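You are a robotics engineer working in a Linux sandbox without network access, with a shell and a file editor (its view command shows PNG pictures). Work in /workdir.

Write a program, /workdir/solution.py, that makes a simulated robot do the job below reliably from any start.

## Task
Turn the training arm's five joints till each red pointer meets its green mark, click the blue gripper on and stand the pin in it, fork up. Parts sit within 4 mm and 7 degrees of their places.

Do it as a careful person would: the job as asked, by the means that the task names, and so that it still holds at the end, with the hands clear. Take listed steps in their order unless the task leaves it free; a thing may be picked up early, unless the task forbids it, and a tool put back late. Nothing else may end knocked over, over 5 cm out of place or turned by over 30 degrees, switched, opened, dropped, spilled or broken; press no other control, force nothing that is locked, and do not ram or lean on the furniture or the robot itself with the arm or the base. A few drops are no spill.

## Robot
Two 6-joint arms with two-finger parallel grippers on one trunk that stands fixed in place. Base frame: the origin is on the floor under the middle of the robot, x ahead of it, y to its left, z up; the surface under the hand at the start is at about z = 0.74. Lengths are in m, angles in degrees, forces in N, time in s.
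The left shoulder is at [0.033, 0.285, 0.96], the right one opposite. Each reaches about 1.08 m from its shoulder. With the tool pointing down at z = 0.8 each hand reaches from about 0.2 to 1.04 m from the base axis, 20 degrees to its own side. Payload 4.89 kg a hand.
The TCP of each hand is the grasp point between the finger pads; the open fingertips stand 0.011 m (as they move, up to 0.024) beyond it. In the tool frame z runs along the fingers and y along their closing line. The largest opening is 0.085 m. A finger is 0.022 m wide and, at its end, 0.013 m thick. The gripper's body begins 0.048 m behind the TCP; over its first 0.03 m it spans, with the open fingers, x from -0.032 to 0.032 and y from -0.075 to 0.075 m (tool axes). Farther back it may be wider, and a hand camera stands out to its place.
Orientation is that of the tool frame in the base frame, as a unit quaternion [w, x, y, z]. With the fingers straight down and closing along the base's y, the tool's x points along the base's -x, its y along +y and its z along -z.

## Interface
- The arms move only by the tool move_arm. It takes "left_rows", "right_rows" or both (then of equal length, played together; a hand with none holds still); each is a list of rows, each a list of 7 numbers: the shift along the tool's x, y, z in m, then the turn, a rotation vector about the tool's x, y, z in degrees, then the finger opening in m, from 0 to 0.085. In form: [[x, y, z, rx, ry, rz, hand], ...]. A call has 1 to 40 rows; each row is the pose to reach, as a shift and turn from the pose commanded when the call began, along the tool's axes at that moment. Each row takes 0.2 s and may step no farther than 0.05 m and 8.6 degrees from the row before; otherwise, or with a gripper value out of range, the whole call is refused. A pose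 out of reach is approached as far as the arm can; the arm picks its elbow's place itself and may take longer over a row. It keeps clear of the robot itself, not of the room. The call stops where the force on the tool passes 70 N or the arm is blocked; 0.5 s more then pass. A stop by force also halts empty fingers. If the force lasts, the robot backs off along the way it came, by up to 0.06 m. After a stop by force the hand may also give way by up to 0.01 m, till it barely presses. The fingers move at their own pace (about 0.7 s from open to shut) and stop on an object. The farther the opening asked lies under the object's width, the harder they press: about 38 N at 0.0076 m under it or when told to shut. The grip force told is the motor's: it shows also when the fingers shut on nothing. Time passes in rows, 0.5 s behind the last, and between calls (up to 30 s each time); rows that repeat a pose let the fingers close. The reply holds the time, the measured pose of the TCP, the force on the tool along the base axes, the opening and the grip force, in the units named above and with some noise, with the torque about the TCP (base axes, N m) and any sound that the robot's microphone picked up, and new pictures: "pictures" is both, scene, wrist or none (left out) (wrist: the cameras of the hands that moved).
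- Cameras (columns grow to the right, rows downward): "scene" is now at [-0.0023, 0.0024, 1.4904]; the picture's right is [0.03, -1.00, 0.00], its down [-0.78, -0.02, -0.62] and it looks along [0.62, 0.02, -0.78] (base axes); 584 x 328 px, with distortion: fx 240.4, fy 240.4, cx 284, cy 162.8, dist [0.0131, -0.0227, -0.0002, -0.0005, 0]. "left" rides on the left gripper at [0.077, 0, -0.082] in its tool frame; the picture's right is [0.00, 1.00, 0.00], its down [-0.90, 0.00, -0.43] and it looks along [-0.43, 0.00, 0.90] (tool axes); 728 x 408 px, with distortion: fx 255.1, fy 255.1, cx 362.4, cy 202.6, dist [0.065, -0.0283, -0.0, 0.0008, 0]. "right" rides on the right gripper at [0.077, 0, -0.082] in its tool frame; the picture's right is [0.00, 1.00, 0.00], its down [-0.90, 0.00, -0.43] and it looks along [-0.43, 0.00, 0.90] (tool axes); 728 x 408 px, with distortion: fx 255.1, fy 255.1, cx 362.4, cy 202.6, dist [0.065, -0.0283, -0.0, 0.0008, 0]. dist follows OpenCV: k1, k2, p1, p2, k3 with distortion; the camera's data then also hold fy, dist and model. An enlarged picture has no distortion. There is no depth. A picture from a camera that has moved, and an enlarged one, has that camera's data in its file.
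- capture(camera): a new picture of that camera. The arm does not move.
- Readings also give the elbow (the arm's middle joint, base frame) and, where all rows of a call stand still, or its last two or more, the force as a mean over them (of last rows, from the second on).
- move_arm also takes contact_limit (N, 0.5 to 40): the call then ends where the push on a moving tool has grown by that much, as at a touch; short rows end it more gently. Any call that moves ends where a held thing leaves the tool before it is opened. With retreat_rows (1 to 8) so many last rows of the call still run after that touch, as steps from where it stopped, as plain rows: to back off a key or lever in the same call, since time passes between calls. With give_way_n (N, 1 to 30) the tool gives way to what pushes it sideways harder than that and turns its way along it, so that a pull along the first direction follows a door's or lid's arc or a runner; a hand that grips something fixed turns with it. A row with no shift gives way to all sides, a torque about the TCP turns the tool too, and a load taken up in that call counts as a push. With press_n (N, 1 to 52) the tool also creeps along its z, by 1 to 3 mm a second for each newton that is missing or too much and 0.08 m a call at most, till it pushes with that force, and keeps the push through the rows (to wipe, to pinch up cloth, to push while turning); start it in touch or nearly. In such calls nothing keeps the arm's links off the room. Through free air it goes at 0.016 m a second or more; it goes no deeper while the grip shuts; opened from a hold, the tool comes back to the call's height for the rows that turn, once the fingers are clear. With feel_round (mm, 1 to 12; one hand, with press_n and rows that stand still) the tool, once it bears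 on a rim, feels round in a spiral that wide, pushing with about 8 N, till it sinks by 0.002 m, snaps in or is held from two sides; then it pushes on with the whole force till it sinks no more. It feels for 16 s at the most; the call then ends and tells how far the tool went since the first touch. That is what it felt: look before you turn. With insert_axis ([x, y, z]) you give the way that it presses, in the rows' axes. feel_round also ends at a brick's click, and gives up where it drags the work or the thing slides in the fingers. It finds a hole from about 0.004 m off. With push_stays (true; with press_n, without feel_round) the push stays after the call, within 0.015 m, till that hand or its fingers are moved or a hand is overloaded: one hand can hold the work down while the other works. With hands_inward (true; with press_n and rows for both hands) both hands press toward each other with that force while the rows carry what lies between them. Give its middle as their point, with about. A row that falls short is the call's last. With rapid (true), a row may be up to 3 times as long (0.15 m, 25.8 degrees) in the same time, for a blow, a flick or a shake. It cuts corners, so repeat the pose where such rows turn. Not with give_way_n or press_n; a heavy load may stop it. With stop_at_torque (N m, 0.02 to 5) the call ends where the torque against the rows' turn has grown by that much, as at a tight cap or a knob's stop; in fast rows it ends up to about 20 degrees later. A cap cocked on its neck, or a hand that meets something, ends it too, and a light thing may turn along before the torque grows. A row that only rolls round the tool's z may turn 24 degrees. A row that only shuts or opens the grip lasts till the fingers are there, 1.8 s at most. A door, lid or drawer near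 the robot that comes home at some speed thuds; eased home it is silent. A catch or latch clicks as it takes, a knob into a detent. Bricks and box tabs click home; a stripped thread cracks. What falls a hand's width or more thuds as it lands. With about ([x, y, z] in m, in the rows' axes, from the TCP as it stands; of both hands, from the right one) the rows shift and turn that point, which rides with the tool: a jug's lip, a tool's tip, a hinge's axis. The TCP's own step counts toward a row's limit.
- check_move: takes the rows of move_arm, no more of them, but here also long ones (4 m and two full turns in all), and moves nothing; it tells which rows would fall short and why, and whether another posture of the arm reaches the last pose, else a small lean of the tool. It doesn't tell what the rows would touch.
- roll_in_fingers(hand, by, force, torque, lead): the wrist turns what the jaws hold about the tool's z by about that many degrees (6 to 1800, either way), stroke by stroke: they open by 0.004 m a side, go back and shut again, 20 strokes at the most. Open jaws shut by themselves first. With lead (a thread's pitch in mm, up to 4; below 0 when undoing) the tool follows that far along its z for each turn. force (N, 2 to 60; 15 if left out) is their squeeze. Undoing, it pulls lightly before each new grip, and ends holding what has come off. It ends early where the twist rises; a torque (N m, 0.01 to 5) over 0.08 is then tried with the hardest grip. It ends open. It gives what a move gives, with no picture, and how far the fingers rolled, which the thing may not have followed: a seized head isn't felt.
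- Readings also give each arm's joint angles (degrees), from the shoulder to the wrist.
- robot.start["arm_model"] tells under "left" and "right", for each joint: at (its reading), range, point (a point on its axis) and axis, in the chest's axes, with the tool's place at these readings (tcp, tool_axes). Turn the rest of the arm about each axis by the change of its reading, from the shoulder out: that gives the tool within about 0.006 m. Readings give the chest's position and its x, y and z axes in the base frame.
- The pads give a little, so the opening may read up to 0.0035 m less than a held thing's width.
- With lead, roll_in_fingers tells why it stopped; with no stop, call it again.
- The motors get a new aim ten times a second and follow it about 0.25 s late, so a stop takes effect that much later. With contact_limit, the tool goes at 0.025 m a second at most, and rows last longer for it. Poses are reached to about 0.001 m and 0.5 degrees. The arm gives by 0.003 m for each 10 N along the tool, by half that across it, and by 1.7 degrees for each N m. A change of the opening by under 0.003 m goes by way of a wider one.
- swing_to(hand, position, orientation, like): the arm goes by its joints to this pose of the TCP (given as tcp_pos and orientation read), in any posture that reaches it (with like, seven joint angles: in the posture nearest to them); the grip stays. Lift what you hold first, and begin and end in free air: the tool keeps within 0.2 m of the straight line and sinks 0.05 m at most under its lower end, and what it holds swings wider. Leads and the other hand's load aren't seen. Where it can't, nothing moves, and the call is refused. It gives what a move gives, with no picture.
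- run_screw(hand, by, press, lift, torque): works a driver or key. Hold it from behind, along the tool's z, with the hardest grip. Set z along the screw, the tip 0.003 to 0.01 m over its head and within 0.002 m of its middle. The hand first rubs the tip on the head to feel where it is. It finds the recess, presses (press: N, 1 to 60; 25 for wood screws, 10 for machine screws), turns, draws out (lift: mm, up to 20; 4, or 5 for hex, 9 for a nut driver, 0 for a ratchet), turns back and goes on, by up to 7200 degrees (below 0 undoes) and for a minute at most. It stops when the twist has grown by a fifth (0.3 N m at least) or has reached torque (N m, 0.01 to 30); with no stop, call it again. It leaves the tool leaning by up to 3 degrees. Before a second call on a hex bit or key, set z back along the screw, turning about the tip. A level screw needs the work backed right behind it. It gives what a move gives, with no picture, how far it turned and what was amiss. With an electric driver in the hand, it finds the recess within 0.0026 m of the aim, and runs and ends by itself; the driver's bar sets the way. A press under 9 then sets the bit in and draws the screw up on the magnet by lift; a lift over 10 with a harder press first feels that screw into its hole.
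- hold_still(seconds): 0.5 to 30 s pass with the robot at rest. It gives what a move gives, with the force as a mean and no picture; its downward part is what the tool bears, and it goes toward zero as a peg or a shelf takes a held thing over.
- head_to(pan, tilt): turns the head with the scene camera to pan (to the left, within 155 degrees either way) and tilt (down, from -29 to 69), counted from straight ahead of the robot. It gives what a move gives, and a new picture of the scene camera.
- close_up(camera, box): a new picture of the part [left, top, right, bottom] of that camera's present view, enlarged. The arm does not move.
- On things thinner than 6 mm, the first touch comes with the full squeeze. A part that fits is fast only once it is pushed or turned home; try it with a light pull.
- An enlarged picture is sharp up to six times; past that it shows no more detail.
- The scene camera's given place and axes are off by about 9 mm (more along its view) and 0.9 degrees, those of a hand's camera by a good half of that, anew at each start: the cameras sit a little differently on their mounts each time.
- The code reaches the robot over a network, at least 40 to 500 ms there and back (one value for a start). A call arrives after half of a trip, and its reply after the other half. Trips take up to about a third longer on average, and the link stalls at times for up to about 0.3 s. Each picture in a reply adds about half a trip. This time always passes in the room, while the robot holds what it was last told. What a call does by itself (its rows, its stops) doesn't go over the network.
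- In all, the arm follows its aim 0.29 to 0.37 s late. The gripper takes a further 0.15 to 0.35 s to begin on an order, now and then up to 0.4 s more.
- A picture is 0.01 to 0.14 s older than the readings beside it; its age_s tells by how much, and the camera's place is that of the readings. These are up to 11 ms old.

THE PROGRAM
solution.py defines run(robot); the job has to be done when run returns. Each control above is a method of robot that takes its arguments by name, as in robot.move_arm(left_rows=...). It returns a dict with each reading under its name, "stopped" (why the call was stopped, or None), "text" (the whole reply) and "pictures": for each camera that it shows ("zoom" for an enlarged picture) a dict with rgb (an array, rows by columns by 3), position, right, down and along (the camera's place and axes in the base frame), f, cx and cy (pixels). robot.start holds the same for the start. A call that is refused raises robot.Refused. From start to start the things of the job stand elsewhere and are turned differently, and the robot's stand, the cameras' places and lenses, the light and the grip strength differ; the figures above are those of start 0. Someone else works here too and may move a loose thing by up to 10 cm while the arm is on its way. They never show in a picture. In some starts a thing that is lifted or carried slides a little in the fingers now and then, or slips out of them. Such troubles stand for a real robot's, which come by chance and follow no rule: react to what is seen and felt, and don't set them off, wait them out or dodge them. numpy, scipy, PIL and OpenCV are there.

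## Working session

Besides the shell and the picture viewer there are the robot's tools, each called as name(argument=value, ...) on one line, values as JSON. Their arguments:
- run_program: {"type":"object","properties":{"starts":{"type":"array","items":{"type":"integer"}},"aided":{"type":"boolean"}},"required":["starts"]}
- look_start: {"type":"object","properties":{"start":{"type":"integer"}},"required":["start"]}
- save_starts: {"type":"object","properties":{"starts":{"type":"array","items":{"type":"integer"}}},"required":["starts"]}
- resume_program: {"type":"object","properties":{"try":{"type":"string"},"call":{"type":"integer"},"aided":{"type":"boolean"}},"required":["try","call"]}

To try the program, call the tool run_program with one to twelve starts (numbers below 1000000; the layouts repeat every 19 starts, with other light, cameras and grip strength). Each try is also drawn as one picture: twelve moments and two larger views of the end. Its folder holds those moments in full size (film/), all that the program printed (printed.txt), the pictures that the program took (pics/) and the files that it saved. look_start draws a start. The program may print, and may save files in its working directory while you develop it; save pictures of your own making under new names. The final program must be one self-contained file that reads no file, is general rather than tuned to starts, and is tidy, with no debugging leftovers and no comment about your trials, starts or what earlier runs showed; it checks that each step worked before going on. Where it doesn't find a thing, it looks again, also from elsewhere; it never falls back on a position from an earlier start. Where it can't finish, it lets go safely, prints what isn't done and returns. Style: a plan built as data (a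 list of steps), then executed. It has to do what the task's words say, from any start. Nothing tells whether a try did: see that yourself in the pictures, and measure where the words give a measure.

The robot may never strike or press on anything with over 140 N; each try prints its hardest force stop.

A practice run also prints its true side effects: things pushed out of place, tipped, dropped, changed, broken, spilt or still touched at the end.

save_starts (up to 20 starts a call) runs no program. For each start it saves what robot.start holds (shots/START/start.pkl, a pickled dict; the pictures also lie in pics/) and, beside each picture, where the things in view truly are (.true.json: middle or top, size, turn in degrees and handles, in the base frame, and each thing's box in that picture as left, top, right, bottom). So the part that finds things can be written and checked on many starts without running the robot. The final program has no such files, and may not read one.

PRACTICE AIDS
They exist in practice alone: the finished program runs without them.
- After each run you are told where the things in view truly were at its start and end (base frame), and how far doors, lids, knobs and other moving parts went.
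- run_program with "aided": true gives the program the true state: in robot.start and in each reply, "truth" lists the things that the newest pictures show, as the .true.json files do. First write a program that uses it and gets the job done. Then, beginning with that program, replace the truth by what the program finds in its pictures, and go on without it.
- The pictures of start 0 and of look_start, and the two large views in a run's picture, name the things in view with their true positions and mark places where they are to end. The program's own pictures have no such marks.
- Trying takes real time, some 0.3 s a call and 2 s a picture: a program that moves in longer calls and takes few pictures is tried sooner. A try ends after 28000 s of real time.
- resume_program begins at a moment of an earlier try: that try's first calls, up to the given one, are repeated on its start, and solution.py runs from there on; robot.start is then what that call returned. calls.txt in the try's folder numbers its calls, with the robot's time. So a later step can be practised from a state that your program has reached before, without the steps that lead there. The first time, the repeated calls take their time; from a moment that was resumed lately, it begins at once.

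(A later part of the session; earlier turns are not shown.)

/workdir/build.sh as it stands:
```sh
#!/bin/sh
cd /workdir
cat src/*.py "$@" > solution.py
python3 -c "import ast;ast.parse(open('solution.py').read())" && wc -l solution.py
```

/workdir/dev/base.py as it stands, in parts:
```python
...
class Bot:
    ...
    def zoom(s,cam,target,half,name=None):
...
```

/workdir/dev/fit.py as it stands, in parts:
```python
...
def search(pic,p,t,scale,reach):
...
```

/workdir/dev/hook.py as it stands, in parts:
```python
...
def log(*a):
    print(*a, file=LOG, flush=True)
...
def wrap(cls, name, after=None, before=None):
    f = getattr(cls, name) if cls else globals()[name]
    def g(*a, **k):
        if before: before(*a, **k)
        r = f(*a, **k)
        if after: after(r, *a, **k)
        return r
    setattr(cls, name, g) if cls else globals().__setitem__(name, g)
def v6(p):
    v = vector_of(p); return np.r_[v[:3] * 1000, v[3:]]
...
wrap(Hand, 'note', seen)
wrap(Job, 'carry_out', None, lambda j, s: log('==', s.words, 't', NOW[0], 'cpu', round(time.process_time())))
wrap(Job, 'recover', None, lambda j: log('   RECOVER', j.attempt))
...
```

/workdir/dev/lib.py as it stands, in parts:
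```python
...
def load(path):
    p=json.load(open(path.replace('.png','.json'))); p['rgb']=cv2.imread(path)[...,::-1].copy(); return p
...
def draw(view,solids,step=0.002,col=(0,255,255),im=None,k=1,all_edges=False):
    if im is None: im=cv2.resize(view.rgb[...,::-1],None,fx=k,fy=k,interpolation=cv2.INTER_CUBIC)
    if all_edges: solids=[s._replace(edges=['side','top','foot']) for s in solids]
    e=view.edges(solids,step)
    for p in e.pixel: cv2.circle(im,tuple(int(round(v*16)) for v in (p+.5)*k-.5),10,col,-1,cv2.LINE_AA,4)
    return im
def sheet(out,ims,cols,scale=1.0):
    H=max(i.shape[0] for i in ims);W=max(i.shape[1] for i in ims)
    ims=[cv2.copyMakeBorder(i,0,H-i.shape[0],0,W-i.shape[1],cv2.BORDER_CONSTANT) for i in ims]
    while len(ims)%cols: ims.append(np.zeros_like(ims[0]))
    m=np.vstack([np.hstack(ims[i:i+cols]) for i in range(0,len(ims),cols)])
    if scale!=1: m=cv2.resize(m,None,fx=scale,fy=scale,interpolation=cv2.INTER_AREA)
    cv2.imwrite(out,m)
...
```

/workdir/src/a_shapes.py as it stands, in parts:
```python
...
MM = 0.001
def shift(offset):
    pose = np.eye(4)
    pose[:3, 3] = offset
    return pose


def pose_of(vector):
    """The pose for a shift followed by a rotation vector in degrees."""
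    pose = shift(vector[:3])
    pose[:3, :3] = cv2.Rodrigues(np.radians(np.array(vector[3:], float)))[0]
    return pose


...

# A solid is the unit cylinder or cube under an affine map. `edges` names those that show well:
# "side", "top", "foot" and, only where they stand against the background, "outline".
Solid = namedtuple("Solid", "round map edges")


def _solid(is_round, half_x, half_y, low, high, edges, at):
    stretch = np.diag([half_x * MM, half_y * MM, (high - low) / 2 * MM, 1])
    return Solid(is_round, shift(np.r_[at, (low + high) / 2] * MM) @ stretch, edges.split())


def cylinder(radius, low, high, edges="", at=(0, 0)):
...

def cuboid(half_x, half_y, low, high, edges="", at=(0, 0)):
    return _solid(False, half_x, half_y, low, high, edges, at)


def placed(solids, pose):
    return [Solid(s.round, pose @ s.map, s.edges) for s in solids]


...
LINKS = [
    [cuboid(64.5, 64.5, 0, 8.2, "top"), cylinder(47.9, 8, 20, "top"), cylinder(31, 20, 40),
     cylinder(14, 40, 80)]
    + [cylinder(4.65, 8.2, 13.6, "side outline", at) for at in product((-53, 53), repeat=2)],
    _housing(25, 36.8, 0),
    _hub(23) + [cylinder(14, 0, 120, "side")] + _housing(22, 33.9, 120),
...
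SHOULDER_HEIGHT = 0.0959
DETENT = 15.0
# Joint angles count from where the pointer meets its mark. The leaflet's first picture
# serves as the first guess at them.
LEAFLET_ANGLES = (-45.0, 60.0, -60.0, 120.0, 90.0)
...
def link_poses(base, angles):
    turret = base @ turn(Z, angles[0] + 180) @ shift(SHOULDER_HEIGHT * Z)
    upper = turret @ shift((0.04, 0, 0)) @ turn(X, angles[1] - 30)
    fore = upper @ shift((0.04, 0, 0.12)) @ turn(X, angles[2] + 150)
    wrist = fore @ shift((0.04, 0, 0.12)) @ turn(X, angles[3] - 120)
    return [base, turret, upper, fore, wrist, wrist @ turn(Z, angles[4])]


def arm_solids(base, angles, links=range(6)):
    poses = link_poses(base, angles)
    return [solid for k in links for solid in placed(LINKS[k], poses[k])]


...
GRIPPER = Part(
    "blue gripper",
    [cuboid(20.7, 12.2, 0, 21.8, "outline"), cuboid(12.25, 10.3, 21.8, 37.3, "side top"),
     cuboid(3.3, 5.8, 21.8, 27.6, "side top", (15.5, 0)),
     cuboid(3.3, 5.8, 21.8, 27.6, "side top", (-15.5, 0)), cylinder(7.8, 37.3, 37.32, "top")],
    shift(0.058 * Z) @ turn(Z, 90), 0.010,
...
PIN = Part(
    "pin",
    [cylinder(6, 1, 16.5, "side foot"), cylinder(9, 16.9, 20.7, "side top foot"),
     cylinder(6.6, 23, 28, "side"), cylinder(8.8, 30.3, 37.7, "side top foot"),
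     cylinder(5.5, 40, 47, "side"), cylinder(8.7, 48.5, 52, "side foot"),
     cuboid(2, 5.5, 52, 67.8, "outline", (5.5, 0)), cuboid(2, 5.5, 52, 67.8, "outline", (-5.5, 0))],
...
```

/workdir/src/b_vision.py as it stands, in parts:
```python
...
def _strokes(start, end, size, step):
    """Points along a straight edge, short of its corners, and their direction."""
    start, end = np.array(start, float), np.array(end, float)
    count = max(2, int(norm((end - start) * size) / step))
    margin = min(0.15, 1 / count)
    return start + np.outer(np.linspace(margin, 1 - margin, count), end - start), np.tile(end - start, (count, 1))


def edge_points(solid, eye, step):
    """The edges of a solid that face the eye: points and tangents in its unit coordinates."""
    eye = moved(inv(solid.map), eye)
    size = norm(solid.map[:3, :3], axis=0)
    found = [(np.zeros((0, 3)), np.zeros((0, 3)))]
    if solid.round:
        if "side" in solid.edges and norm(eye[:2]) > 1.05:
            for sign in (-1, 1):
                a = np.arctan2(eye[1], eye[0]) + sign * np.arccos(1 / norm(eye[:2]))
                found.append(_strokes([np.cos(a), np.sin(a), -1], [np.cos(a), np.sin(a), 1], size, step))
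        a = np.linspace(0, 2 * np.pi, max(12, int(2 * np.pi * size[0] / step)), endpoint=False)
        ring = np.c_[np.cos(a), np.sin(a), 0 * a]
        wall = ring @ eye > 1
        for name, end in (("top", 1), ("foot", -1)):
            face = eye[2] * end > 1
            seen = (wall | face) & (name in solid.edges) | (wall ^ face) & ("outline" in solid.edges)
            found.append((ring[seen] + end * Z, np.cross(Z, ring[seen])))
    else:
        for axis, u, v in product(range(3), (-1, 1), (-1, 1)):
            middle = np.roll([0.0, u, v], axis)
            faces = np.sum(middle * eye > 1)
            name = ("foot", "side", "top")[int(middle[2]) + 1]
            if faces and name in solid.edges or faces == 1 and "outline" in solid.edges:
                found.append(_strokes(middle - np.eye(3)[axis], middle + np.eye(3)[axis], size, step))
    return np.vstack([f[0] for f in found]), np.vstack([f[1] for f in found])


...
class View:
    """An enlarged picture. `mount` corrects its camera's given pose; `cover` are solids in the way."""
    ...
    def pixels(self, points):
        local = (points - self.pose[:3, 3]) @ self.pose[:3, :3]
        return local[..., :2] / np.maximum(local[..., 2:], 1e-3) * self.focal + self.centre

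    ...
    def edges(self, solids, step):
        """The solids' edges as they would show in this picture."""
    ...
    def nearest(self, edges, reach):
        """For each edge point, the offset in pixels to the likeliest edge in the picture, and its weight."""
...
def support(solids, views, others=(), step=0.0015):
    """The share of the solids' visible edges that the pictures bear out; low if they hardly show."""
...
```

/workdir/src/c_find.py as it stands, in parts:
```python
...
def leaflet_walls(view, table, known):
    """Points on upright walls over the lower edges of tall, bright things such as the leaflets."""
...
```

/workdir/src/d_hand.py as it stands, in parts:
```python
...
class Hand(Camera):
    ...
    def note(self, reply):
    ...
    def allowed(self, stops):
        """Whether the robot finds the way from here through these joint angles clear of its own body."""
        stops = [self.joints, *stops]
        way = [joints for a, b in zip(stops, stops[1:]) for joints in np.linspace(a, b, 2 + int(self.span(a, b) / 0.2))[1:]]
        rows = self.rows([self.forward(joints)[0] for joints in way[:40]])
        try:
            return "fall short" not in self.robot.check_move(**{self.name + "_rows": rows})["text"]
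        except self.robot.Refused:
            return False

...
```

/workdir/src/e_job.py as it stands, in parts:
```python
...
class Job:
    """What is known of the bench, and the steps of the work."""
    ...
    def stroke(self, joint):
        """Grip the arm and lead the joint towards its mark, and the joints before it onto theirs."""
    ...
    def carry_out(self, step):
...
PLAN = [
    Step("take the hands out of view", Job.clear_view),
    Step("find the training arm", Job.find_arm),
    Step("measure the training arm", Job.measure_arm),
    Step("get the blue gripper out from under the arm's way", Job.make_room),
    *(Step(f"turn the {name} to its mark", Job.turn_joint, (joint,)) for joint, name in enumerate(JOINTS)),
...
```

View /tmp/a.png

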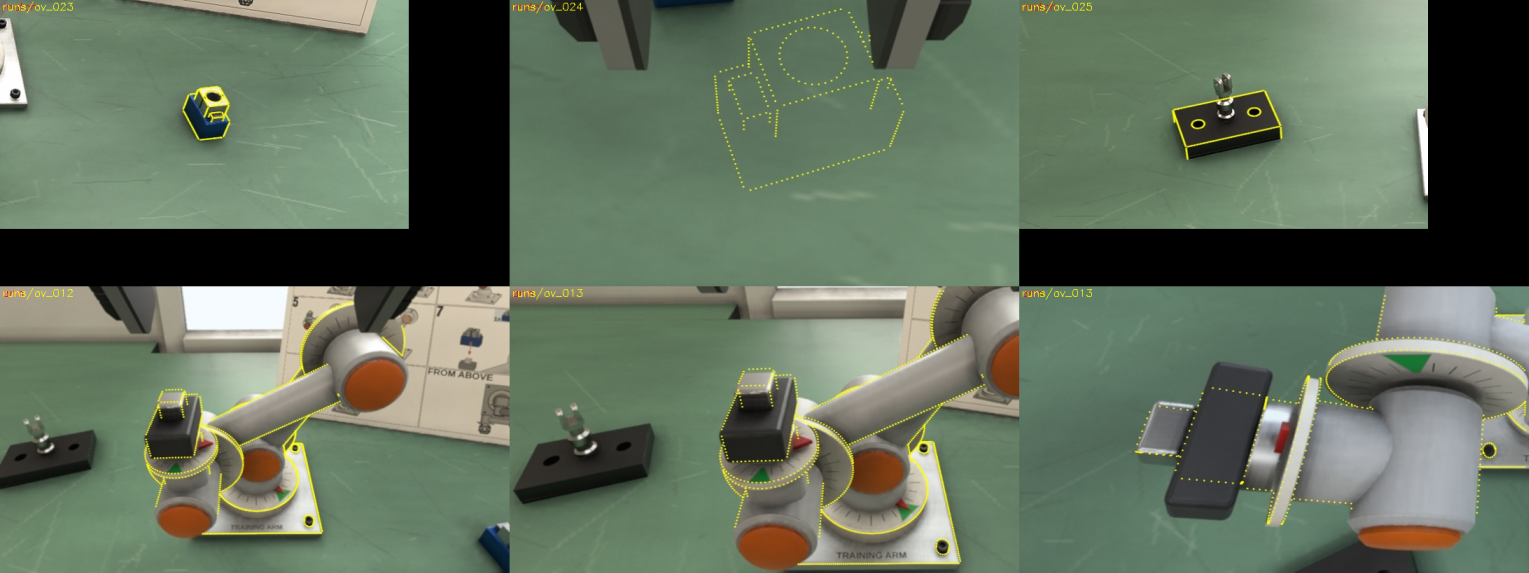

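```bash
cd /workdir; sed -n '/turn the elbow/,/click the blue/p' runs/016_start6/log.txt | cut -c1-150; awk '{print $4}' runs/016_start5/calls.txt | uniq -c | tr '\n' ';' | sed 's/  */ /g' | cut -c1-1500; cat dev/dry.py
```

```text
== turn the elbow to its mark t 194.3 cpu 33
grip right tilt 29 w 0.024 0.0231 off [ 0.32  0.09  0.46  0.06 -0.02 -0.16] F [ 0.6 -1.1  1. ] [  9. -14. 133. 124.  61. 100.]
   felt [  0.8    1.26  -1.82 119.99  90.17] F [-1.3  3.3  6.8]
   felt [  0.57   0.92  -0.55 119.99  90.17] F [-0.5  3.9  5. ]
   felt [  0.39   0.53  -0.34 119.99  90.17] F [-1.6  3.8  5. ]
   felt [ -0.06   0.01  -0.07 119.99  90.17] F [-1.4  2.3  7.1]
   relaxed [-1.   1.6  1. ]
angles [ -0.25  -0.34  -1.07 120.    90.17] offset 196.6 support [0.55 0.7  0.69 0.86 0.74 0.75] 9 10
== turn the wrist to its mark t 241.8 cpu 36
grip right tilt 29 w 0.033 0.0341 off [-0.07  0.44  0.34 -0.09  0.34  0.03] F [0.1 0.5 0.4] [ 49.  23. 104. 105. 108. 143.]
   felt [ 0.22  0.28 -0.34 59.81 90.23] F [-4.5  3.2  2.3]
   relaxed [-0.2  0.5  0.9]
angles [ 0.24 -0.42 -0.37 61.42 90.33] offset 115.2 support [0.79 0.67 0.58 0.92 0.87 0.61] 11 12
grip right tilt 31 w 0.033 0.0341 off [ 0.21  0.1   0.22 -0.1  -0.03  0.05] F [ 2.8 -1.7  0.5] [ 50.  21.  98.  95. 109. 144.]
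   felt [ 0.46  0.85 -1.12  0.18 90.16] F [-1.9  1.  -0.3]
   felt [ 0.59  0.93 -1.11 -0.14 90.05] F [-2.1  1.9  2.7]
   felt [ 0.56  0.74 -0.62 -0.03 89.67] F [-4.8  1.3  3.7]
   felt [ 0.42  0.67 -0.48 -0.08 89.73] F [-4.9  1.1  2. ]
   relaxed [-1.1  1.5 -0.7]
angles [ 0.95 -0.4   0.51  1.56 89.11] offset 1.1 support [0.85 0.75 0.72 0.91 0.78 0.72] 13 14
== turn the flange to its mark t 330.2 cpu 43
grip right tilt 2 w 0.02 0.0212 off [-0.22  0.59  0.2  -0.07  0.37 -0.19] F [ 0.1 -0.4  0.3] [ 36.  -1. 121. 119.  91.  35.]
   felt [ 1.41 -0.41  0.27 -0.18 -1.3 ] F [ 3.3  0.  -4.8]
   felt [ 0.68 -0.18  0.06  0.04 -0.74] F [ 3.  -2.4 -0.6]
   felt [ 0.02 -0.39  0.09  0.21 -0.08] F [ 1.6 -1.  -3.4]
   relaxed [ 0.3 -1.5  1.1]
angles [ 0.36 -0.4   0.06  0.3   0.14] offset 1.2 support [0.81 0.73 0.66 0.91 0.67 0.65] 15 16
== true the joints up t 378.2 cpu 46
grip right tilt 0 w 0.033 0.0343 off [ 0.55 -0.16  0.21 -0.08  0.23  0.26] F [-1.8  0.1  0. ] [ 34.  -2. 122. 120.  90.  34.]
   felt [ 0.14  0.01  0.01 -0.13 -0.36] F [-2.8 -0.1  0.1]
   relaxed [ 3.9 -1.5  0.9]
angles [-0.25 -0.35  0.19  0.17  0.22] offset 0.2 support [0.63 0.76 0.63 0.88 0.5  0.54] 17 18
== click the blue gripper on t 408.0 cpu 49
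 2 move_arm; 1 head_to; 3 close_up; 1 check_move; 1 move_arm; 1 hold_still; 2 close_up; 1 check_move; 1 move_arm; 1 hold_still; 2 close_up; 1 check_move; 1 move_arm; 1 hold_still; 2 close_up; 1 check_move; 1 move_arm; 1 hold_still; 2 close_up; 1 check_move; 1 move_arm; 3 close_up; 1 head_to; 3 close_up; 15 check_move; 1 move_arm; 1 check_move; 1 move_arm; 1 hold_still; 8 move_arm; 1 check_move; 1 move_arm; 1 hold_still; 2 close_up; 38 check_move; 1 move_arm; 1 check_move; 1 move_arm; 1 hold_still; 12 move_arm; 1 check_move; 1 move_arm; 1 hold_still; 2 close_up; 50 check_move; 1 move_arm; 1 check_move; 1 move_arm; 1 hold_still; 2 close_up; 50 check_move; 1 move_arm; 1 check_move; 1 move_arm; 1 hold_still; 2 close_up; 50 check_move; 1 move_arm; 1 check_move; 1 move_arm; 1 hold_still; 2 close_up; 48 check_move; 1 move_arm;
"""Dry run of the planner: no robot, perfect sight."""
exec(open('dev/lib.py').read())
import time
OUT=[]
def follow(h,poses,**k):
    for a,b in zip([h.aim]+list(poses),poses):
        d,an=apart(a,b); assert d<0.05 and an<8.6,(d,an)
    for p in list(poses[::5])+[poses[-1]]:
        q=h.solve(p,h.joints); assert q is not None; h.joints=q
    h.aim=h.pose=poses[-1]; h.rowcount=getattr(h,'rowcount',0)+len(poses); return True
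Hand.allowed=lambda *a:True
Hand.follow=follow; Hand.pause=lambda h:None; Hand.view=lambda h,*a:None; Head.view=Hand.view; Head.face=lambda *a:None
def setf(h,o): h.opening=o; h.width=o if o>0 else h.expect
Hand.set_fingers=setf
_ci=Job.close_in
def ci(j,tool,w):
    j.hand.expect=w; OUT.append(f"{j.hand.name[0]}{tilt_of(tool):.0f}/{w*1000:.0f}"); return _ci(j,tool,w)
Job.close_in=ci
Job.felt_angles=lambda j,l,h,g:g
Job.fit_arm=lambda j,c,*a,**k:(j.base,j.angles,c.mount)
Job.confirm_angles=lambda *a:None
Job.sits=lambda *a:True
Job.sight=lambda j,seat,*a:seat
_sb=Job.stand_before
def sb(j,*a):
    r=_sb(j,*a)
    if not r: OUT.append('NOVIEW%s'%(a[1:],))
    return r
Job.stand_before=sb
def dry(n,gp=None,pp=None,joints=True):
    j,t=fakejob(n); OUT.clear(); t0=time.time()
    P={GRIPPER.name:gp if gp is not None else shift((*t['blue gripper']['centre'][:2],0.7393))@turn(Z,t['blue gripper']['yaw']),
       PIN.name:pp if pp is not None else shift((*t['sample clevis pin']['centre'][:2],0.7433))@turn(Z,t['sample clevis pin']['yaw'])}
    def find(part):
        j.park(); j.loose[part.name]=placed(part.solids,P[part.name]); j.loose['block']=placed(BLOCK,shift((*t['sample clevis pin']['centre'][:2],0.7393))@turn(Z,t['sample clevis pin']['yaw']-24))
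        if part is GRIPPER: j.loose[PIN.name]=placed(PIN.solids,P[PIN.name])
        globals()['best_match']=lambda *a:(P[part.name],1.0); return P[part.name]
    j.find=find
    try:
        j.clear_view(); j.use(j.hands[0]); j.park()
        pd=j.put_down
        def put(t): OUT.append('ASIDE %s'%t[:2,3]); P[j.hand.load[0].name]=t; pd(t)
        j.put_down=put
        j.make_room()
        if joints:
            for k in range(5): j.turn_joint(k)
            j.stroke(4)
        j.angles=MARKS.copy()
        j.mount(GRIPPER); OUT.append('|'); j.mount(PIN); j.park(); ok=True
    except Stuck as e: OUT.append('STUCK '+str(e)); ok=False
    return ok,' '.join(OUT)+f' rows {sum(getattr(h,"rowcount",0) for h in j.hands)} {time.time()-t0:.0f}s'
if __name__=='__main__':
    for n in map(int,sys.argv[1:]): print(n,*dry(n),flush=True)
```

```bash
cd /workdir; cat >> dev/hook.py <<'EOF'

# ---- state snapshots for resuming
CALLS = [0]
class Counting:
    def __init__(s, robot): s._r = robot; s.start = robot.start; s.Refused = robot.Refused
    def __getattr__(s, name):
        f = getattr(s._r, name)
        def g(**k):
            CALLS[0] += 1
            r = f(**k)
            if name == 'check_move' and 'fall short' in r['text'] and VERBOSE: log('   check', r['text'][:330].replace('\n', ' '))
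            return r
        return g
VERBOSE = False
PARTS = {p.name: p for p in (GRIPPER, PIN)}
def plain(v):
    if isinstance(v, Part): return ('#part', v.name)
    if isinstance(v, Solid): return ('#solid', tuple(v))
    if isinstance(v, (list, tuple)): return type(v)(plain(x) for x in v)
    if isinstance(v, dict): return {k: (np.zeros(x.shape[:2], np.uint8) if k == 'rgb' else plain(x)) for k, x in v.items()}
    return v
def unplain(v):
    if isinstance(v, tuple) and len(v) == 2 and isinstance(v[0], str) and v[0][0] == '#': return PARTS[v[1]] if v[0] == '#part' else Solid(*v[1])
    if isinstance(v, (list, tuple)): return type(v)(unplain(x) for x in v)
    if isinstance(v, dict): return {k: unplain(x) for k, x in v.items()}
    return v
def snapshot(j, step):
    f = lambda o: plain({k: v for k, v in o.__dict__.items() if k not in ('robot', 'head', 'hands', 'hand')})
    pickle.dump(dict(job=f(j), head=f(j.head), hands=[f(h) for h in j.hands], hand=j.hands.index(j.hand), calls=CALLS[0], step=PLAN.index(step)),
                open(f'state_{PLAN.index(step)}.pkl', 'wb'))
wrap(Job, 'carry_out', None, snapshot)
def restore(robot, s):
    def make(cls, d):
        o = cls.__new__(cls); o.__dict__.update(unplain(d)); o.robot = robot; return o
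    j = make(Job, s['job']); j.head = make(Head, s['head']); j.hands = [make(Hand, h) for h in s['hands']]; j.hand = j.hands[s['hand']]
    CALLS[0] = s['calls']
    return j
STATE = None
EXPERIMENT = None
_run = run
def run(robot):
    robot = Counting(robot)
    if STATE is None: return _run(robot)
    import base64, zlib
    s = pickle.loads(zlib.decompress(base64.b64decode(STATE))); j = restore(robot, s)
    if EXPERIMENT: return EXPERIMENT(j, robot)
    try:
        for step in PLAN[s['step']:]: j.carry_out(step)
    except Stuck as e: print('Stopped', e)
    else: print('Done')
EOF
cat > dev/resume.py <<'EOF'
"""python3 dev/resume.py 017_start5 6 [extra.py ...] : build a solution that goes on from that step"""
import sys,pickle,base64,zlib,subprocess
raw=open(f'/workdir/runs/{sys.argv[1]}/state_{sys.argv[2]}.pkl','rb').read()
open('/tmp/state.py','w').write('\nSTATE = %r\n'%base64.b64encode(zlib.compress(raw)).decode())
subprocess.run(['/workdir/build.sh','dev/hook.py','/tmp/state.py',*sys.argv[3:]])
print('call',pickle.loads(raw)['calls'])
EOF
head -5 runs/016_start5/calls.txt; sed -n '95,125p' runs/016_start5/calls.txt | cut -c1-100 | tr '\n' ';'
```

```text
1 3.0 s move_arm
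2 8.4 s move_arm
3 10.1 s head_to
4 10.8 s close_up
5 12.6 s close_up
95 142.4 s check_move;96 143.0 s check_move;97 143.6 s check_move;98 144.2 s check_move;99 144.9 s check_move;100 145.4 s check_move;101 146.0 s check_move;102 146.6 s check_move;103 147.1 s check_move;104 147.7 s check_move;105 148.3 s check_move;106 150.4 s move_arm;107 151.4 s check_move;108 155.8 s move_arm;109 157.3 s hold_still;110 161.6 s move_arm;111 163.6 s move_arm;112 165.7 s move_arm;113 173.5 s move_arm;114 175.3 s move_arm;115 177.1 s move_arm;116 179.2 s move_arm;117 181.2 s move_arm;118 183.2 s move_arm;119 185.0 s move_arm;120 187.8 s move_arm;121 189.8 s move_arm;122 190.9 s check_move;123 194.9 s move_arm;124 196.4 s hold_still;125 196.9 s close_up;
```

```bash
cd /workdir; sed -n '126,127p' runs/016_start5/calls.txt; cat > /tmp/exp.py <<'EOF'

def run(robot):
    global VERBOSE
    VERBOSE = True
    import pickle
    s0 = pickle.load(open('/workdir/shots/5/start.pkl','rb'))
    print(list(robot.start.keys()))
    now = robot.hold_still(seconds=0.5)
    robot = Counting(robot); robot.start = s0
    j = Job(robot)
    for h in j.hands: h.note(now); h.aim = h.pose
    j.base = j.hand.base = pose_of([.45525, -.10936, .73868, 0, 0, .35]); j.angles = np.array([0.33, 0.24, -59.42, 119.98, 90.67])
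    log(j.hand.joints, v6(j.hand.pose))
    wrap(Hand, 'allowed', lambda r, h, stops: log(r, *[s.round() for s in stops]))
    try: j.stroke(2)
    except Stuck as e: print(e)
EOF
./build.sh dev/hook.py /tmp/exp.py
```

```text
126 197.7 s close_up
127 200.2 s check_move
1454 solution.py
```

resume_program(try="016_start5", call=126, aided=true)

```text
start 5: the program ran to its end; ended at 252 s after 29 calls; force stops 0; side effects: none; picture: runs/017_start5/film.png
truly, at the start (base frame, m): sample clevis pin middle [0.303, 0.033, 0.778], turned -40.0 degrees; blue gripper middle [0.413, -0.237, 0.759], turned -4.0 degrees; training arm forearm middle [0.477, 0.028, 0.908], turned to -60.0 degrees (shut -60.0, open 0.0); training arm wrist middle [0.49, 0.096, 0.875], turned to 120.0 degrees (shut 120.0, open 0.0); training arm flange middle [0.517, 0.122, 0.854], turned to 90.0 degrees (shut 90.0, open 0.0); leaflet middle [0.642, -0.393, 0.873], turned -103.0 degrees; training arm upper link middle [0.447, -0.059, 0.888], turned to 60.0 degrees (shut 60.0, open 0.0); training arm turret middle [0.454, -0.109, 0.807], turned to -45.0 degrees (shut -45.0, open 0.0); black pin block middle [0.303, 0.033, 0.749], turned -64.0 degrees
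truly, at the end (base frame, m): sample clevis pin middle [0.303, 0.033, 0.778], turned -40.0 degrees; blue gripper middle [0.413, -0.237, 0.759], turned -4.0 degrees; training arm forearm middle [0.374, -0.116, 0.91], turned to -1.5 degrees (shut -60.0, open 0.0); training arm upper link middle [0.414, -0.141, 0.888], turned to -0.2 degrees (shut 60.0, open 0.0); training arm wrist middle [0.334, -0.058, 0.878], turned to 120.2 degrees (shut 120.0, open 0.0); training arm flange middle [0.335, -0.02, 0.858], turned to 90.0 degrees (shut 90.0, open 0.0); training arm turret middle [0.454, -0.11, 0.807], turned to -0.1 degrees (shut -45.0, open 0.0); black pin block middle [0.303, 0.033, 0.749], turned -64.0 degrees; leaflet middle [0.642, -0.393, 0.873], turned -103.0 degrees
truly, parts that move: training arm forearm turns from -60 (shut) to 0 (open) degrees: -60 at the start, -60 to -1.5 on the way, -1.5 at the end; training arm wrist turns from 120 (shut) to 0 (open) degrees: 120 at the start, 120 to 120.2 on the way, 120.2 at the end; training arm flange turns from 90 (shut) to 0 (open) degrees: 90 at the start, 90 to 90 on the way, 90 at the end; training arm upper link turns from 60 (shut) to 0 (open) degrees: 60 at the start, -0.2 to 60.1 on the way, -0.2 at the end; training arm turret turns from -45 (shut) to 0 (open) degrees: -45 at the start, -45 to 1.1 on the way, -0.1 at the end
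['stopped', 'text', 't', 'left_tcp_pos', 'left_orientation', 'left_contact_force', 'left_moment', 'left_width', 'left_grip_force', 'left_joint angles', 'left_elbow', 'right_tcp_pos', 'right_orientation', 'right_contact_force', 'right_moment', 'right_width', 'right_grip_force', 'right_joint angles', 'right_elbow', 'chest position', 'chest axes', 'head pan, tilt', '2.95 times; it has an f, cx and cy of its own', 'truth', 'pictures', 'arm_model']
the turret does not show clearly
```

```bash
cd /workdir; cut -c1-420 runs/017_start5/log.txt | head -40
```

```text
[ 28.7 -10.4 110.3 106.6  93.6  28.4] [ 386.2  -105.9  1082.6     0.    172.43    0.17]
True [  3. -20. 128. 109.  61.  93.] [  8. -14. 133. 123.  61.  99.]
True [ 20. -11. 120. 112.  81. 110.] [ 22.  -7. 126. 123.  81. 112.]
True [ 33.  -0. 111. 105.  99. 123.] [ 32.   3. 118. 115.  99. 122.]
True [ 42.  12. 102.  94. 112. 136.] [ 39.  13. 111. 103. 113. 133.]
True [  3. -20. 128. 109.  61.  93.]
grip right tilt 29 w 0.024 0.0229 off [ 0.48 -0.16  0.54  0.3   0.15  0.09] F [-1.6 -1.3  2.3] [  8. -14. 133. 123.  61.  99.]
   felt [  0.55   1.27  -1.75 119.98  90.67] F [-1.1  1.8  4. ]
   felt [  0.49   1.03  -0.72 119.98  90.67] F [-1.3  3.7  6.4]
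   felt [  0.48   0.76  -0.53 119.98  90.67] F [-1.5  4.7  5.6]
   felt [  0.36   0.51  -0.3  119.98  90.67] F [-2.3  4.2  8. ]
   relaxed [-0.5  0.4  0.9]
True [ 35. -12. 128. 134. 102.  33.]
```

View /workdir/runs/017_start5/film.png

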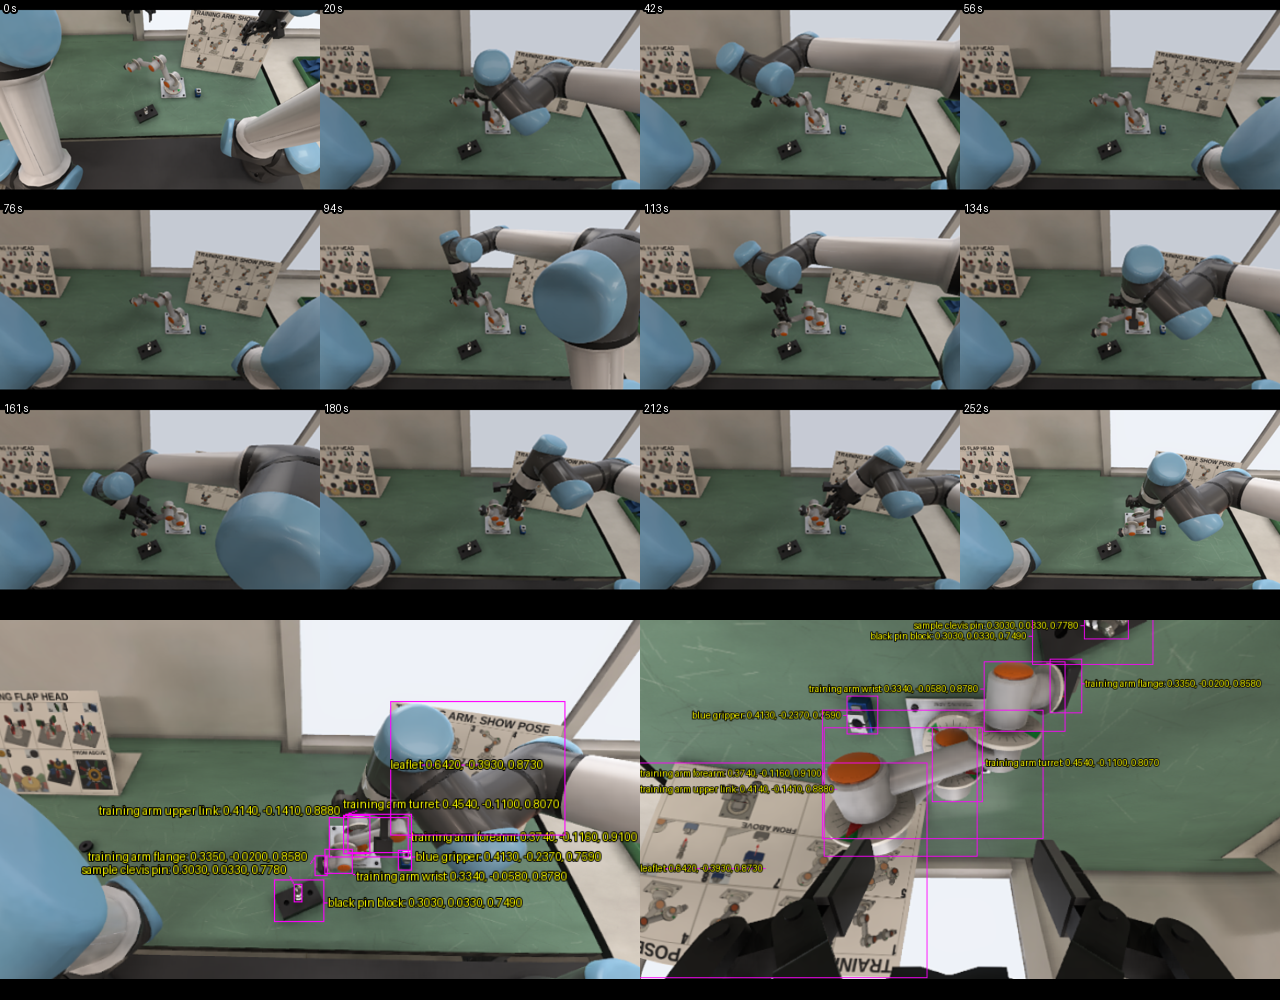

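```bash
cd /workdir; ls runs/016_start5/pics | head -40 | tr '\n' ' '; cat > /tmp/w.py <<'EOF'
exec(open('dev/lib.py').read())
fs=sorted(glob.glob('runs/016_start5/pics/*zoom*.png'))
for f in fs[:16]:
    p=load(f); print(f,p['rgb'].shape,p['f'],np.round(p['position'],2))
EOF
python3 /tmp/w.py
```

```text
000_left.json 000_left.png 000_right.json 000_right.png 000_scene.json 000_scene.png 004_scene.json 004_scene.png 005_zoom.json 005_zoom.png 006_zoom.json 006_zoom.png 007_zoom.json 007_zoom.png 012_zoom.json 012_zoom.png 013_zoom.json 013_zoom.png 018_zoom.json 018_zoom.png 019_zoom.json 019_zoom.png 024_zoom.json 024_zoom.png 025_zoom.json 025_zoom.png 030_zoom.json 030_zoom.png 031_zoom.json 031_zoom.png 036_zoom.json 036_zoom.png 037_zoom.json 037_zoom.png 038_zoom.json 038_zoom.png 039_scene.json 039_scene.png 040_zoom.json 040_zoom.png runs/016_start5/pics/005_zoom.png (327, 584, 3) 379.0 [-0.   -0.    1.49]
runs/016_start5/pics/006_zoom.png (327, 584, 3) 1259.2 [-0.   -0.    1.49]
runs/016_start5/pics/007_zoom.png (327, 584, 3) 1740.8 [-0.   -0.    1.49]
runs/016_start5/pics/012_zoom.png (409, 728, 3) 474.7 [ 0.28 -0.03  1.06]
runs/016_start5/pics/013_zoom.png (409, 728, 3) 1541.1 [ 0.28 -0.03  1.06]
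runs/016_start5/pics/018_zoom.png (409, 728, 3) 335.9 [ 0.35 -0.18  1.04]
runs/016_start5/pics/019_zoom.png (409, 728, 3) 1536.2 [ 0.35 -0.18  1.04]
runs/016_start5/pics/024_zoom.png (409, 728, 3) 439.3 [ 0.42 -0.04  1.12]
runs/016_start5/pics/025_zoom.png (409, 728, 3) 1260.7 [ 0.42 -0.04  1.12]
runs/016_start5/pics/030_zoom.png (409, 728, 3) 371.7 [0.35 0.13 1.04]
runs/016_start5/pics/031_zoom.png (409, 728, 3) 873.1 [0.35 0.13 1.04]
runs/016_start5/pics/036_zoom.png (327, 584, 3) 1259.2 [-0.   -0.    1.49]
runs/016_start5/pics/037_zoom.png (327, 584, 3) 1744.5 [-0.   -0.    1.49]
runs/016_start5/pics/038_zoom.png (327, 584, 3) 371.3 [-0.   -0.    1.49]
runs/016_start5/pics/040_zoom.png (327, 584, 3) 371.3 [-0.   -0.    1.49]
runs/016_start5/pics/041_zoom.png (327, 584, 3) 1742.9 [-0.   -0.    1.49]
```

```bash
cd /workdir; cat > /tmp/w.py <<'EOF'
exec(open('dev/lib.py').read())
v=View(load('runs/016_start5/pics/038_zoom.png'),np.zeros(6))
base=pose_of([.45525, -.10936, .73868, 0, 0, .35])
w=leaflet_walls(v,.7387,arm_solids(base,LEAFLET_ANGLES))
im=cv2.resize(v.rgb[...,::-1],None,fx=2,fy=2)
for p in v.pixels(w): cv2.circle(im,(int(p[0]*2),int(p[1]*2)),1,(0,0,255),-1)
cv2.imwrite('/tmp/a.png',im)
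print(np.unique(w[:,:2].round(2),axis=0).tolist())
EOF
python3 /tmp/w.py
```

```text
[[0.23, 0.35], [0.24, -0.5], [0.46, -0.66], [0.49, -0.66], [0.5, -0.56], [0.5, -0.55], [0.51, -0.66], [0.51, -0.54], [0.51, -0.53], [0.51, -0.52], [0.51, -0.51], [0.52, -0.66], [0.52, -0.5], [0.52, -0.49], [0.52, -0.48], [0.52, -0.47], [0.53, -0.46], [0.53, -0.45], [0.53, -0.44], [0.54, -0.43], [0.54, -0.42], [0.54, -0.41], [0.54, -0.4], [0.55, -0.39], [0.55, -0.38], [0.55, -0.37], [0.55, -0.36], [0.55, -0.35], [0.56, -0.64], [0.56, -0.34], [0.56, -0.33], [0.56, -0.32], [0.56, -0.31], [0.57, -0.3], [0.57, -0.29], [0.57, -0.28], [0.58, -0.27], [0.58, -0.26], [0.58, -0.25], [0.59, -0.24], [0.59, -0.23], [0.59, -0.22], [0.59, -0.21], [0.6, -0.2], [0.6, -0.19], [0.64, 0.6], [0.64, 0.61], [0.64, 0.62], [0.64, 0.63], [0.64, 0.64], [0.64, 0.65], [0.64, 0.66], [0.64, 0.67], [0.64, 0.68], [0.64, 0.69], [0.64, 0.7], [0.64, 0.71], [0.64, 0.73], [0.64, 0.74], [0.65, 0.59], [0.68, 0.59], [0.69, 0.65], [0.71, 0.59], [0.8, 0.73], [0.83, -0.1], [0.83, -0.06], [0.83, -0.05], [0.83, -0.04], [0.83, 0.02], [0.9, 0.11], [0.9, 0.12], [0.9, 0.14], [0.91, 0.15], [0.91, 0.16], [0.91, 0.18], [0.91, 0.19], [0.91, 0.2], [0.91, 0.21], [0.91, 0.23], [0.91, 0.24], [0.91, 0.25], [0.91, 0.26], [0.91, 0.28], [0.91, 0.29], [0.91, 0.3], [0.91, 0.31], [0.91, 0.33], [0.91, 0.34], [0.91, 0.35], [0.91, 0.36], [0.91, 0.38], [0.91, 0.39], [0.91, 0.4], [0.91, 0.41], [0.91, 0.43], [0.91, 0.44], [0.91, 0.45], [0.91, 0.46], [0.91, 0.48], [0.91, 0.49], [0.91, 0.5], [0.91, 0.51], [0.92, 0.53], [0.92, 0.54], [0.92, 0.55], [0.92, 0.57], [0.92, 0.58], [0.92, 0.59], [0.92, 0.6], [0.92, 0.62], [0.92, 0.63], [0.92, 0.64], [0.92, 0.65], [0.92, 0.67], [0.92, 0.68], [0.92, 0.69], [0.92, 0.7], [0.92, 0.72], [0.92, 0.73]]
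```

View /tmp/a.png

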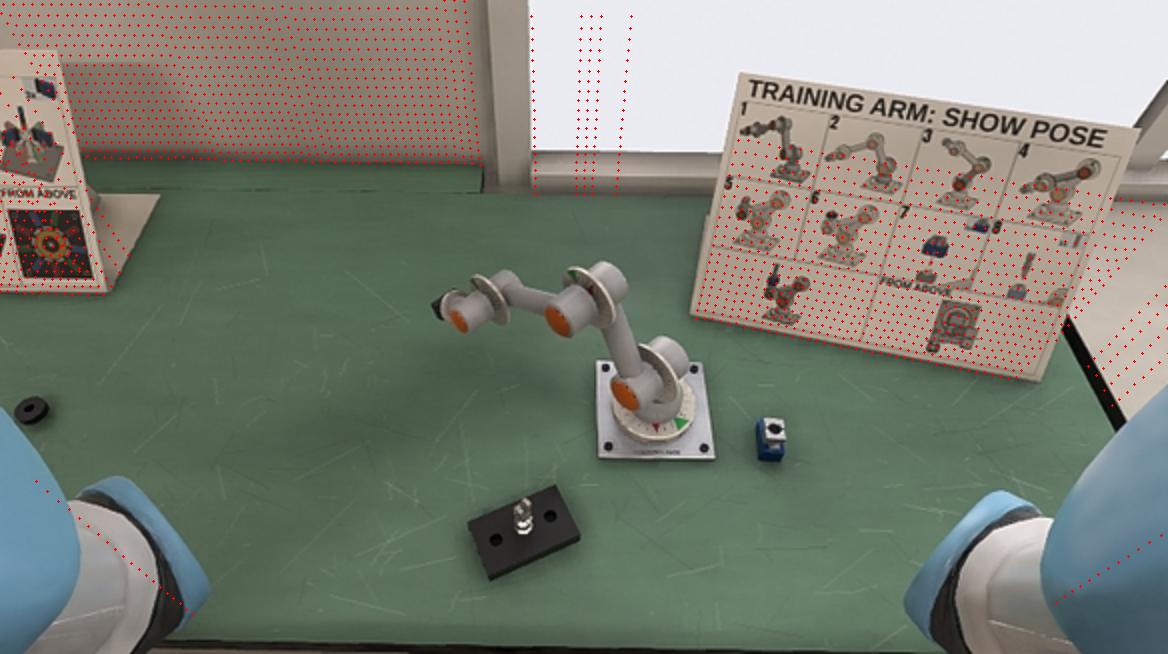

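```bash
cd /workdir; python3 - <<'EOF'
import re
p='src/a_shapes.py'; s=open(p).read()
s=s.replace('''# A solid is the unit cylinder or cube under an affine map. `edges` names those that show well:
# "side", "top", "foot" and, only where they stand against the background, "outline".
Solid = namedtuple("Solid", "round map edges")


def _solid(is_round, half_x, half_y, low, high, edges, at):
    stretch = np.diag([half_x * MM, half_y * MM, (high - low) / 2 * MM, 1])
    return Solid(is_round, shift(np.r_[at, (low + high) / 2] * MM) @ stretch, edges.split())
''','''# A solid is the unit cylinder or cube under an affine map. `edges` names those that show well:
# "side", "top", "foot" and, only where they stand against the background, "outline".
# `bevel` is the radius to which a cuboid's edges are rounded.
Solid = namedtuple("Solid", "round map edges bevel")


def _solid(is_round, half_x, half_y, low, high, edges, at, bevel=0.0):
    stretch = np.diag([half_x * MM, half_y * MM, (high - low) / 2 * MM, 1])
    return Solid(is_round, shift(np.r_[at, (low + high) / 2] * MM) @ stretch, edges.split(), bevel * MM)
''')
s=s.replace('''def cuboid(half_x, half_y, low, high, edges="", at=(0, 0)):
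    return _solid(False, half_x, half_y, low, high, edges, at)''','''def cuboid(half_x, half_y, low, high, edges="", at=(0, 0), bevel=0.0):
    return _solid(False, half_x, half_y, low, high, edges, at, bevel)''')
s=s.replace("return [Solid(s.round, pose @ s.map, s.edges) for s in solids]","return [solid._replace(map=pose @ solid.map) for solid in solids]")
s=s.replace("DETENT = 15.0\n","")
open(p,'w').write(s)
p='src/b_vision.py'; s=open(p).read()
s=s.replace('''        for axis, u, v in product(range(3), (-1, 1), (-1, 1)):
            middle = np.roll([0.0, u, v], axis)
            faces = np.sum(middle * eye > 1)
            name = ("foot", "side", "top")[int(middle[2]) + 1]
            if faces and name in solid.edges or faces == 1 and "outline" in solid.edges:
                found.append(_strokes(middle - np.eye(3)[axis], middle + np.eye(3)[axis], size, step))
''','''        core = 1 - solid.bevel / size
        for axis, u, v in product(range(3), (-1, 1), (-1, 1)):
            signs, along = np.roll([0.0, u, v], axis), np.eye(3)[axis] * core
            faces = np.sum(signs * eye > core)
            name = ("foot", "side", "top")[int(signs[2]) + 1]
            if faces and name in solid.edges or faces == 1 and "outline" in solid.edges:
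                across = np.abs(np.roll(np.roll((eye - signs * core) * size, -axis)[[0, 2, 1]] * (0, 1, 1), axis))
                middle = signs * (core + (1 - core) * across / norm(across))
                found.append(_strokes(middle - along, middle + along, size, step))
''')
open(p,'w').write(s)
EOF
cat > /tmp/fl.py <<'EOF'
exec(open('dev/lib.py').read())
import re
DATA=[]
for run in ('016_start6','016_start4','016_start1','016_start5','015_start0'):
    L=open(f'runs/{run}/log.txt').read()
    m=re.search(r'calibrated right \[(.*?)\] \[(.*?)\] \[(.*?)\]',L)
    b,a,mt=[np.array(g.split(),float) for g in m.groups()]
    base=pose_of(np.r_[b[:3]/1000,b[3:]]); mt[:3]/=1000
    fs=[f for f in sorted(glob.glob(f'runs/{run}/pics/*zoom.png')) if cv2.imread(f).shape[1]==728][:8]
    DATA.append((base,a,[View(load(f),mt) for f in fs[1::2]]))
def flange(c):
    return [cuboid(10.5+c[0],17+c[1],44+c[2],58+c[3],"outline",bevel=2+c[4]), cuboid(5.5+c[5],5.5+c[5],58,68+c[6],"outline",bevel=1+c[7])]
# put all views in the flange frame
views=[];F=[]
for base,a,vs in DATA:
    fl=link_poses(base,a)[5]
    for v in vs:
        v.pose=inv(fl)@v.pose; v.cover=placed(arm_solids(base,a,range(5)),inv(fl)); views.append(v)
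c=np.zeros(8)
def cost(c):
    tot=0;n=0
    for v in views:
        e=v.edges(flange(c),0.001)
        if not len(e.pixel): continue
        o,w=v.nearest(e,0.001); d=o/e.scale*1000
        tot+=np.sum(np.where(w>0,np.minimum(d*d,0.5),0.5)); n+=len(d)
    return tot/n
from scipy.optimize import minimize
r=minimize(cost,c,method='Powell',options=dict(xtol=0.05,ftol=1e-3),bounds=[(-1.5,1.5)]*7+[(-1,1.5)]); print(r.x,r.fun,cost(c))
print([round(support(flange(r.x),[v]),2) for v in views]); print([round(support(LINKS[5],[v]),2) for v in views])
ims=[]
for v in views[:8]:
    im=draw(v,flange(r.x),0.001,k=2); p=(v.pixels(np.array([0,0,.055]))*2).astype(int)
    im=cv2.copyMakeBorder(im,200,200,200,200,0); ims.append(cv2.rotate(im[p[1]:p[1]+400,p[0]:p[0]+400],cv2.ROTATE_180))
sheet('/tmp/a.png',ims,4)
EOF
OMP_NUM_THREADS=1 python3 /tmp/fl.py
```

```text
[-0.155 -0.133 -0.036 -0.238 -0.136 -0.941  1.226  1.312] 0.031139796914030266 0.07032630440140658
[np.float64(0.62), 0.0, np.float64(0.71), np.float64(0.8), np.float64(0.6), 0.0, np.float64(0.56), np.float64(0.79), np.float64(0.68), 0.0, np.float64(0.72), np.float64(0.8), np.float64(0.63), 0.0, np.float64(0.73), np.float64(0.76), np.float64(0.66), 0.0, np.float64(0.72), np.float64(0.74)]
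[np.float64(0.62), 0.0, np.float64(0.78), np.float64(0.74), np.float64(0.67), 0.0, np.float64(0.7), np.float64(0.75), np.float64(0.62), 0.0, np.float64(0.81), np.float64(0.8), np.float64(0.69), 0.0, np.float64(0.74), np.float64(0.56), np.float64(0.71), 0.0, np.float64(0.76), np.float64(0.81)]
```

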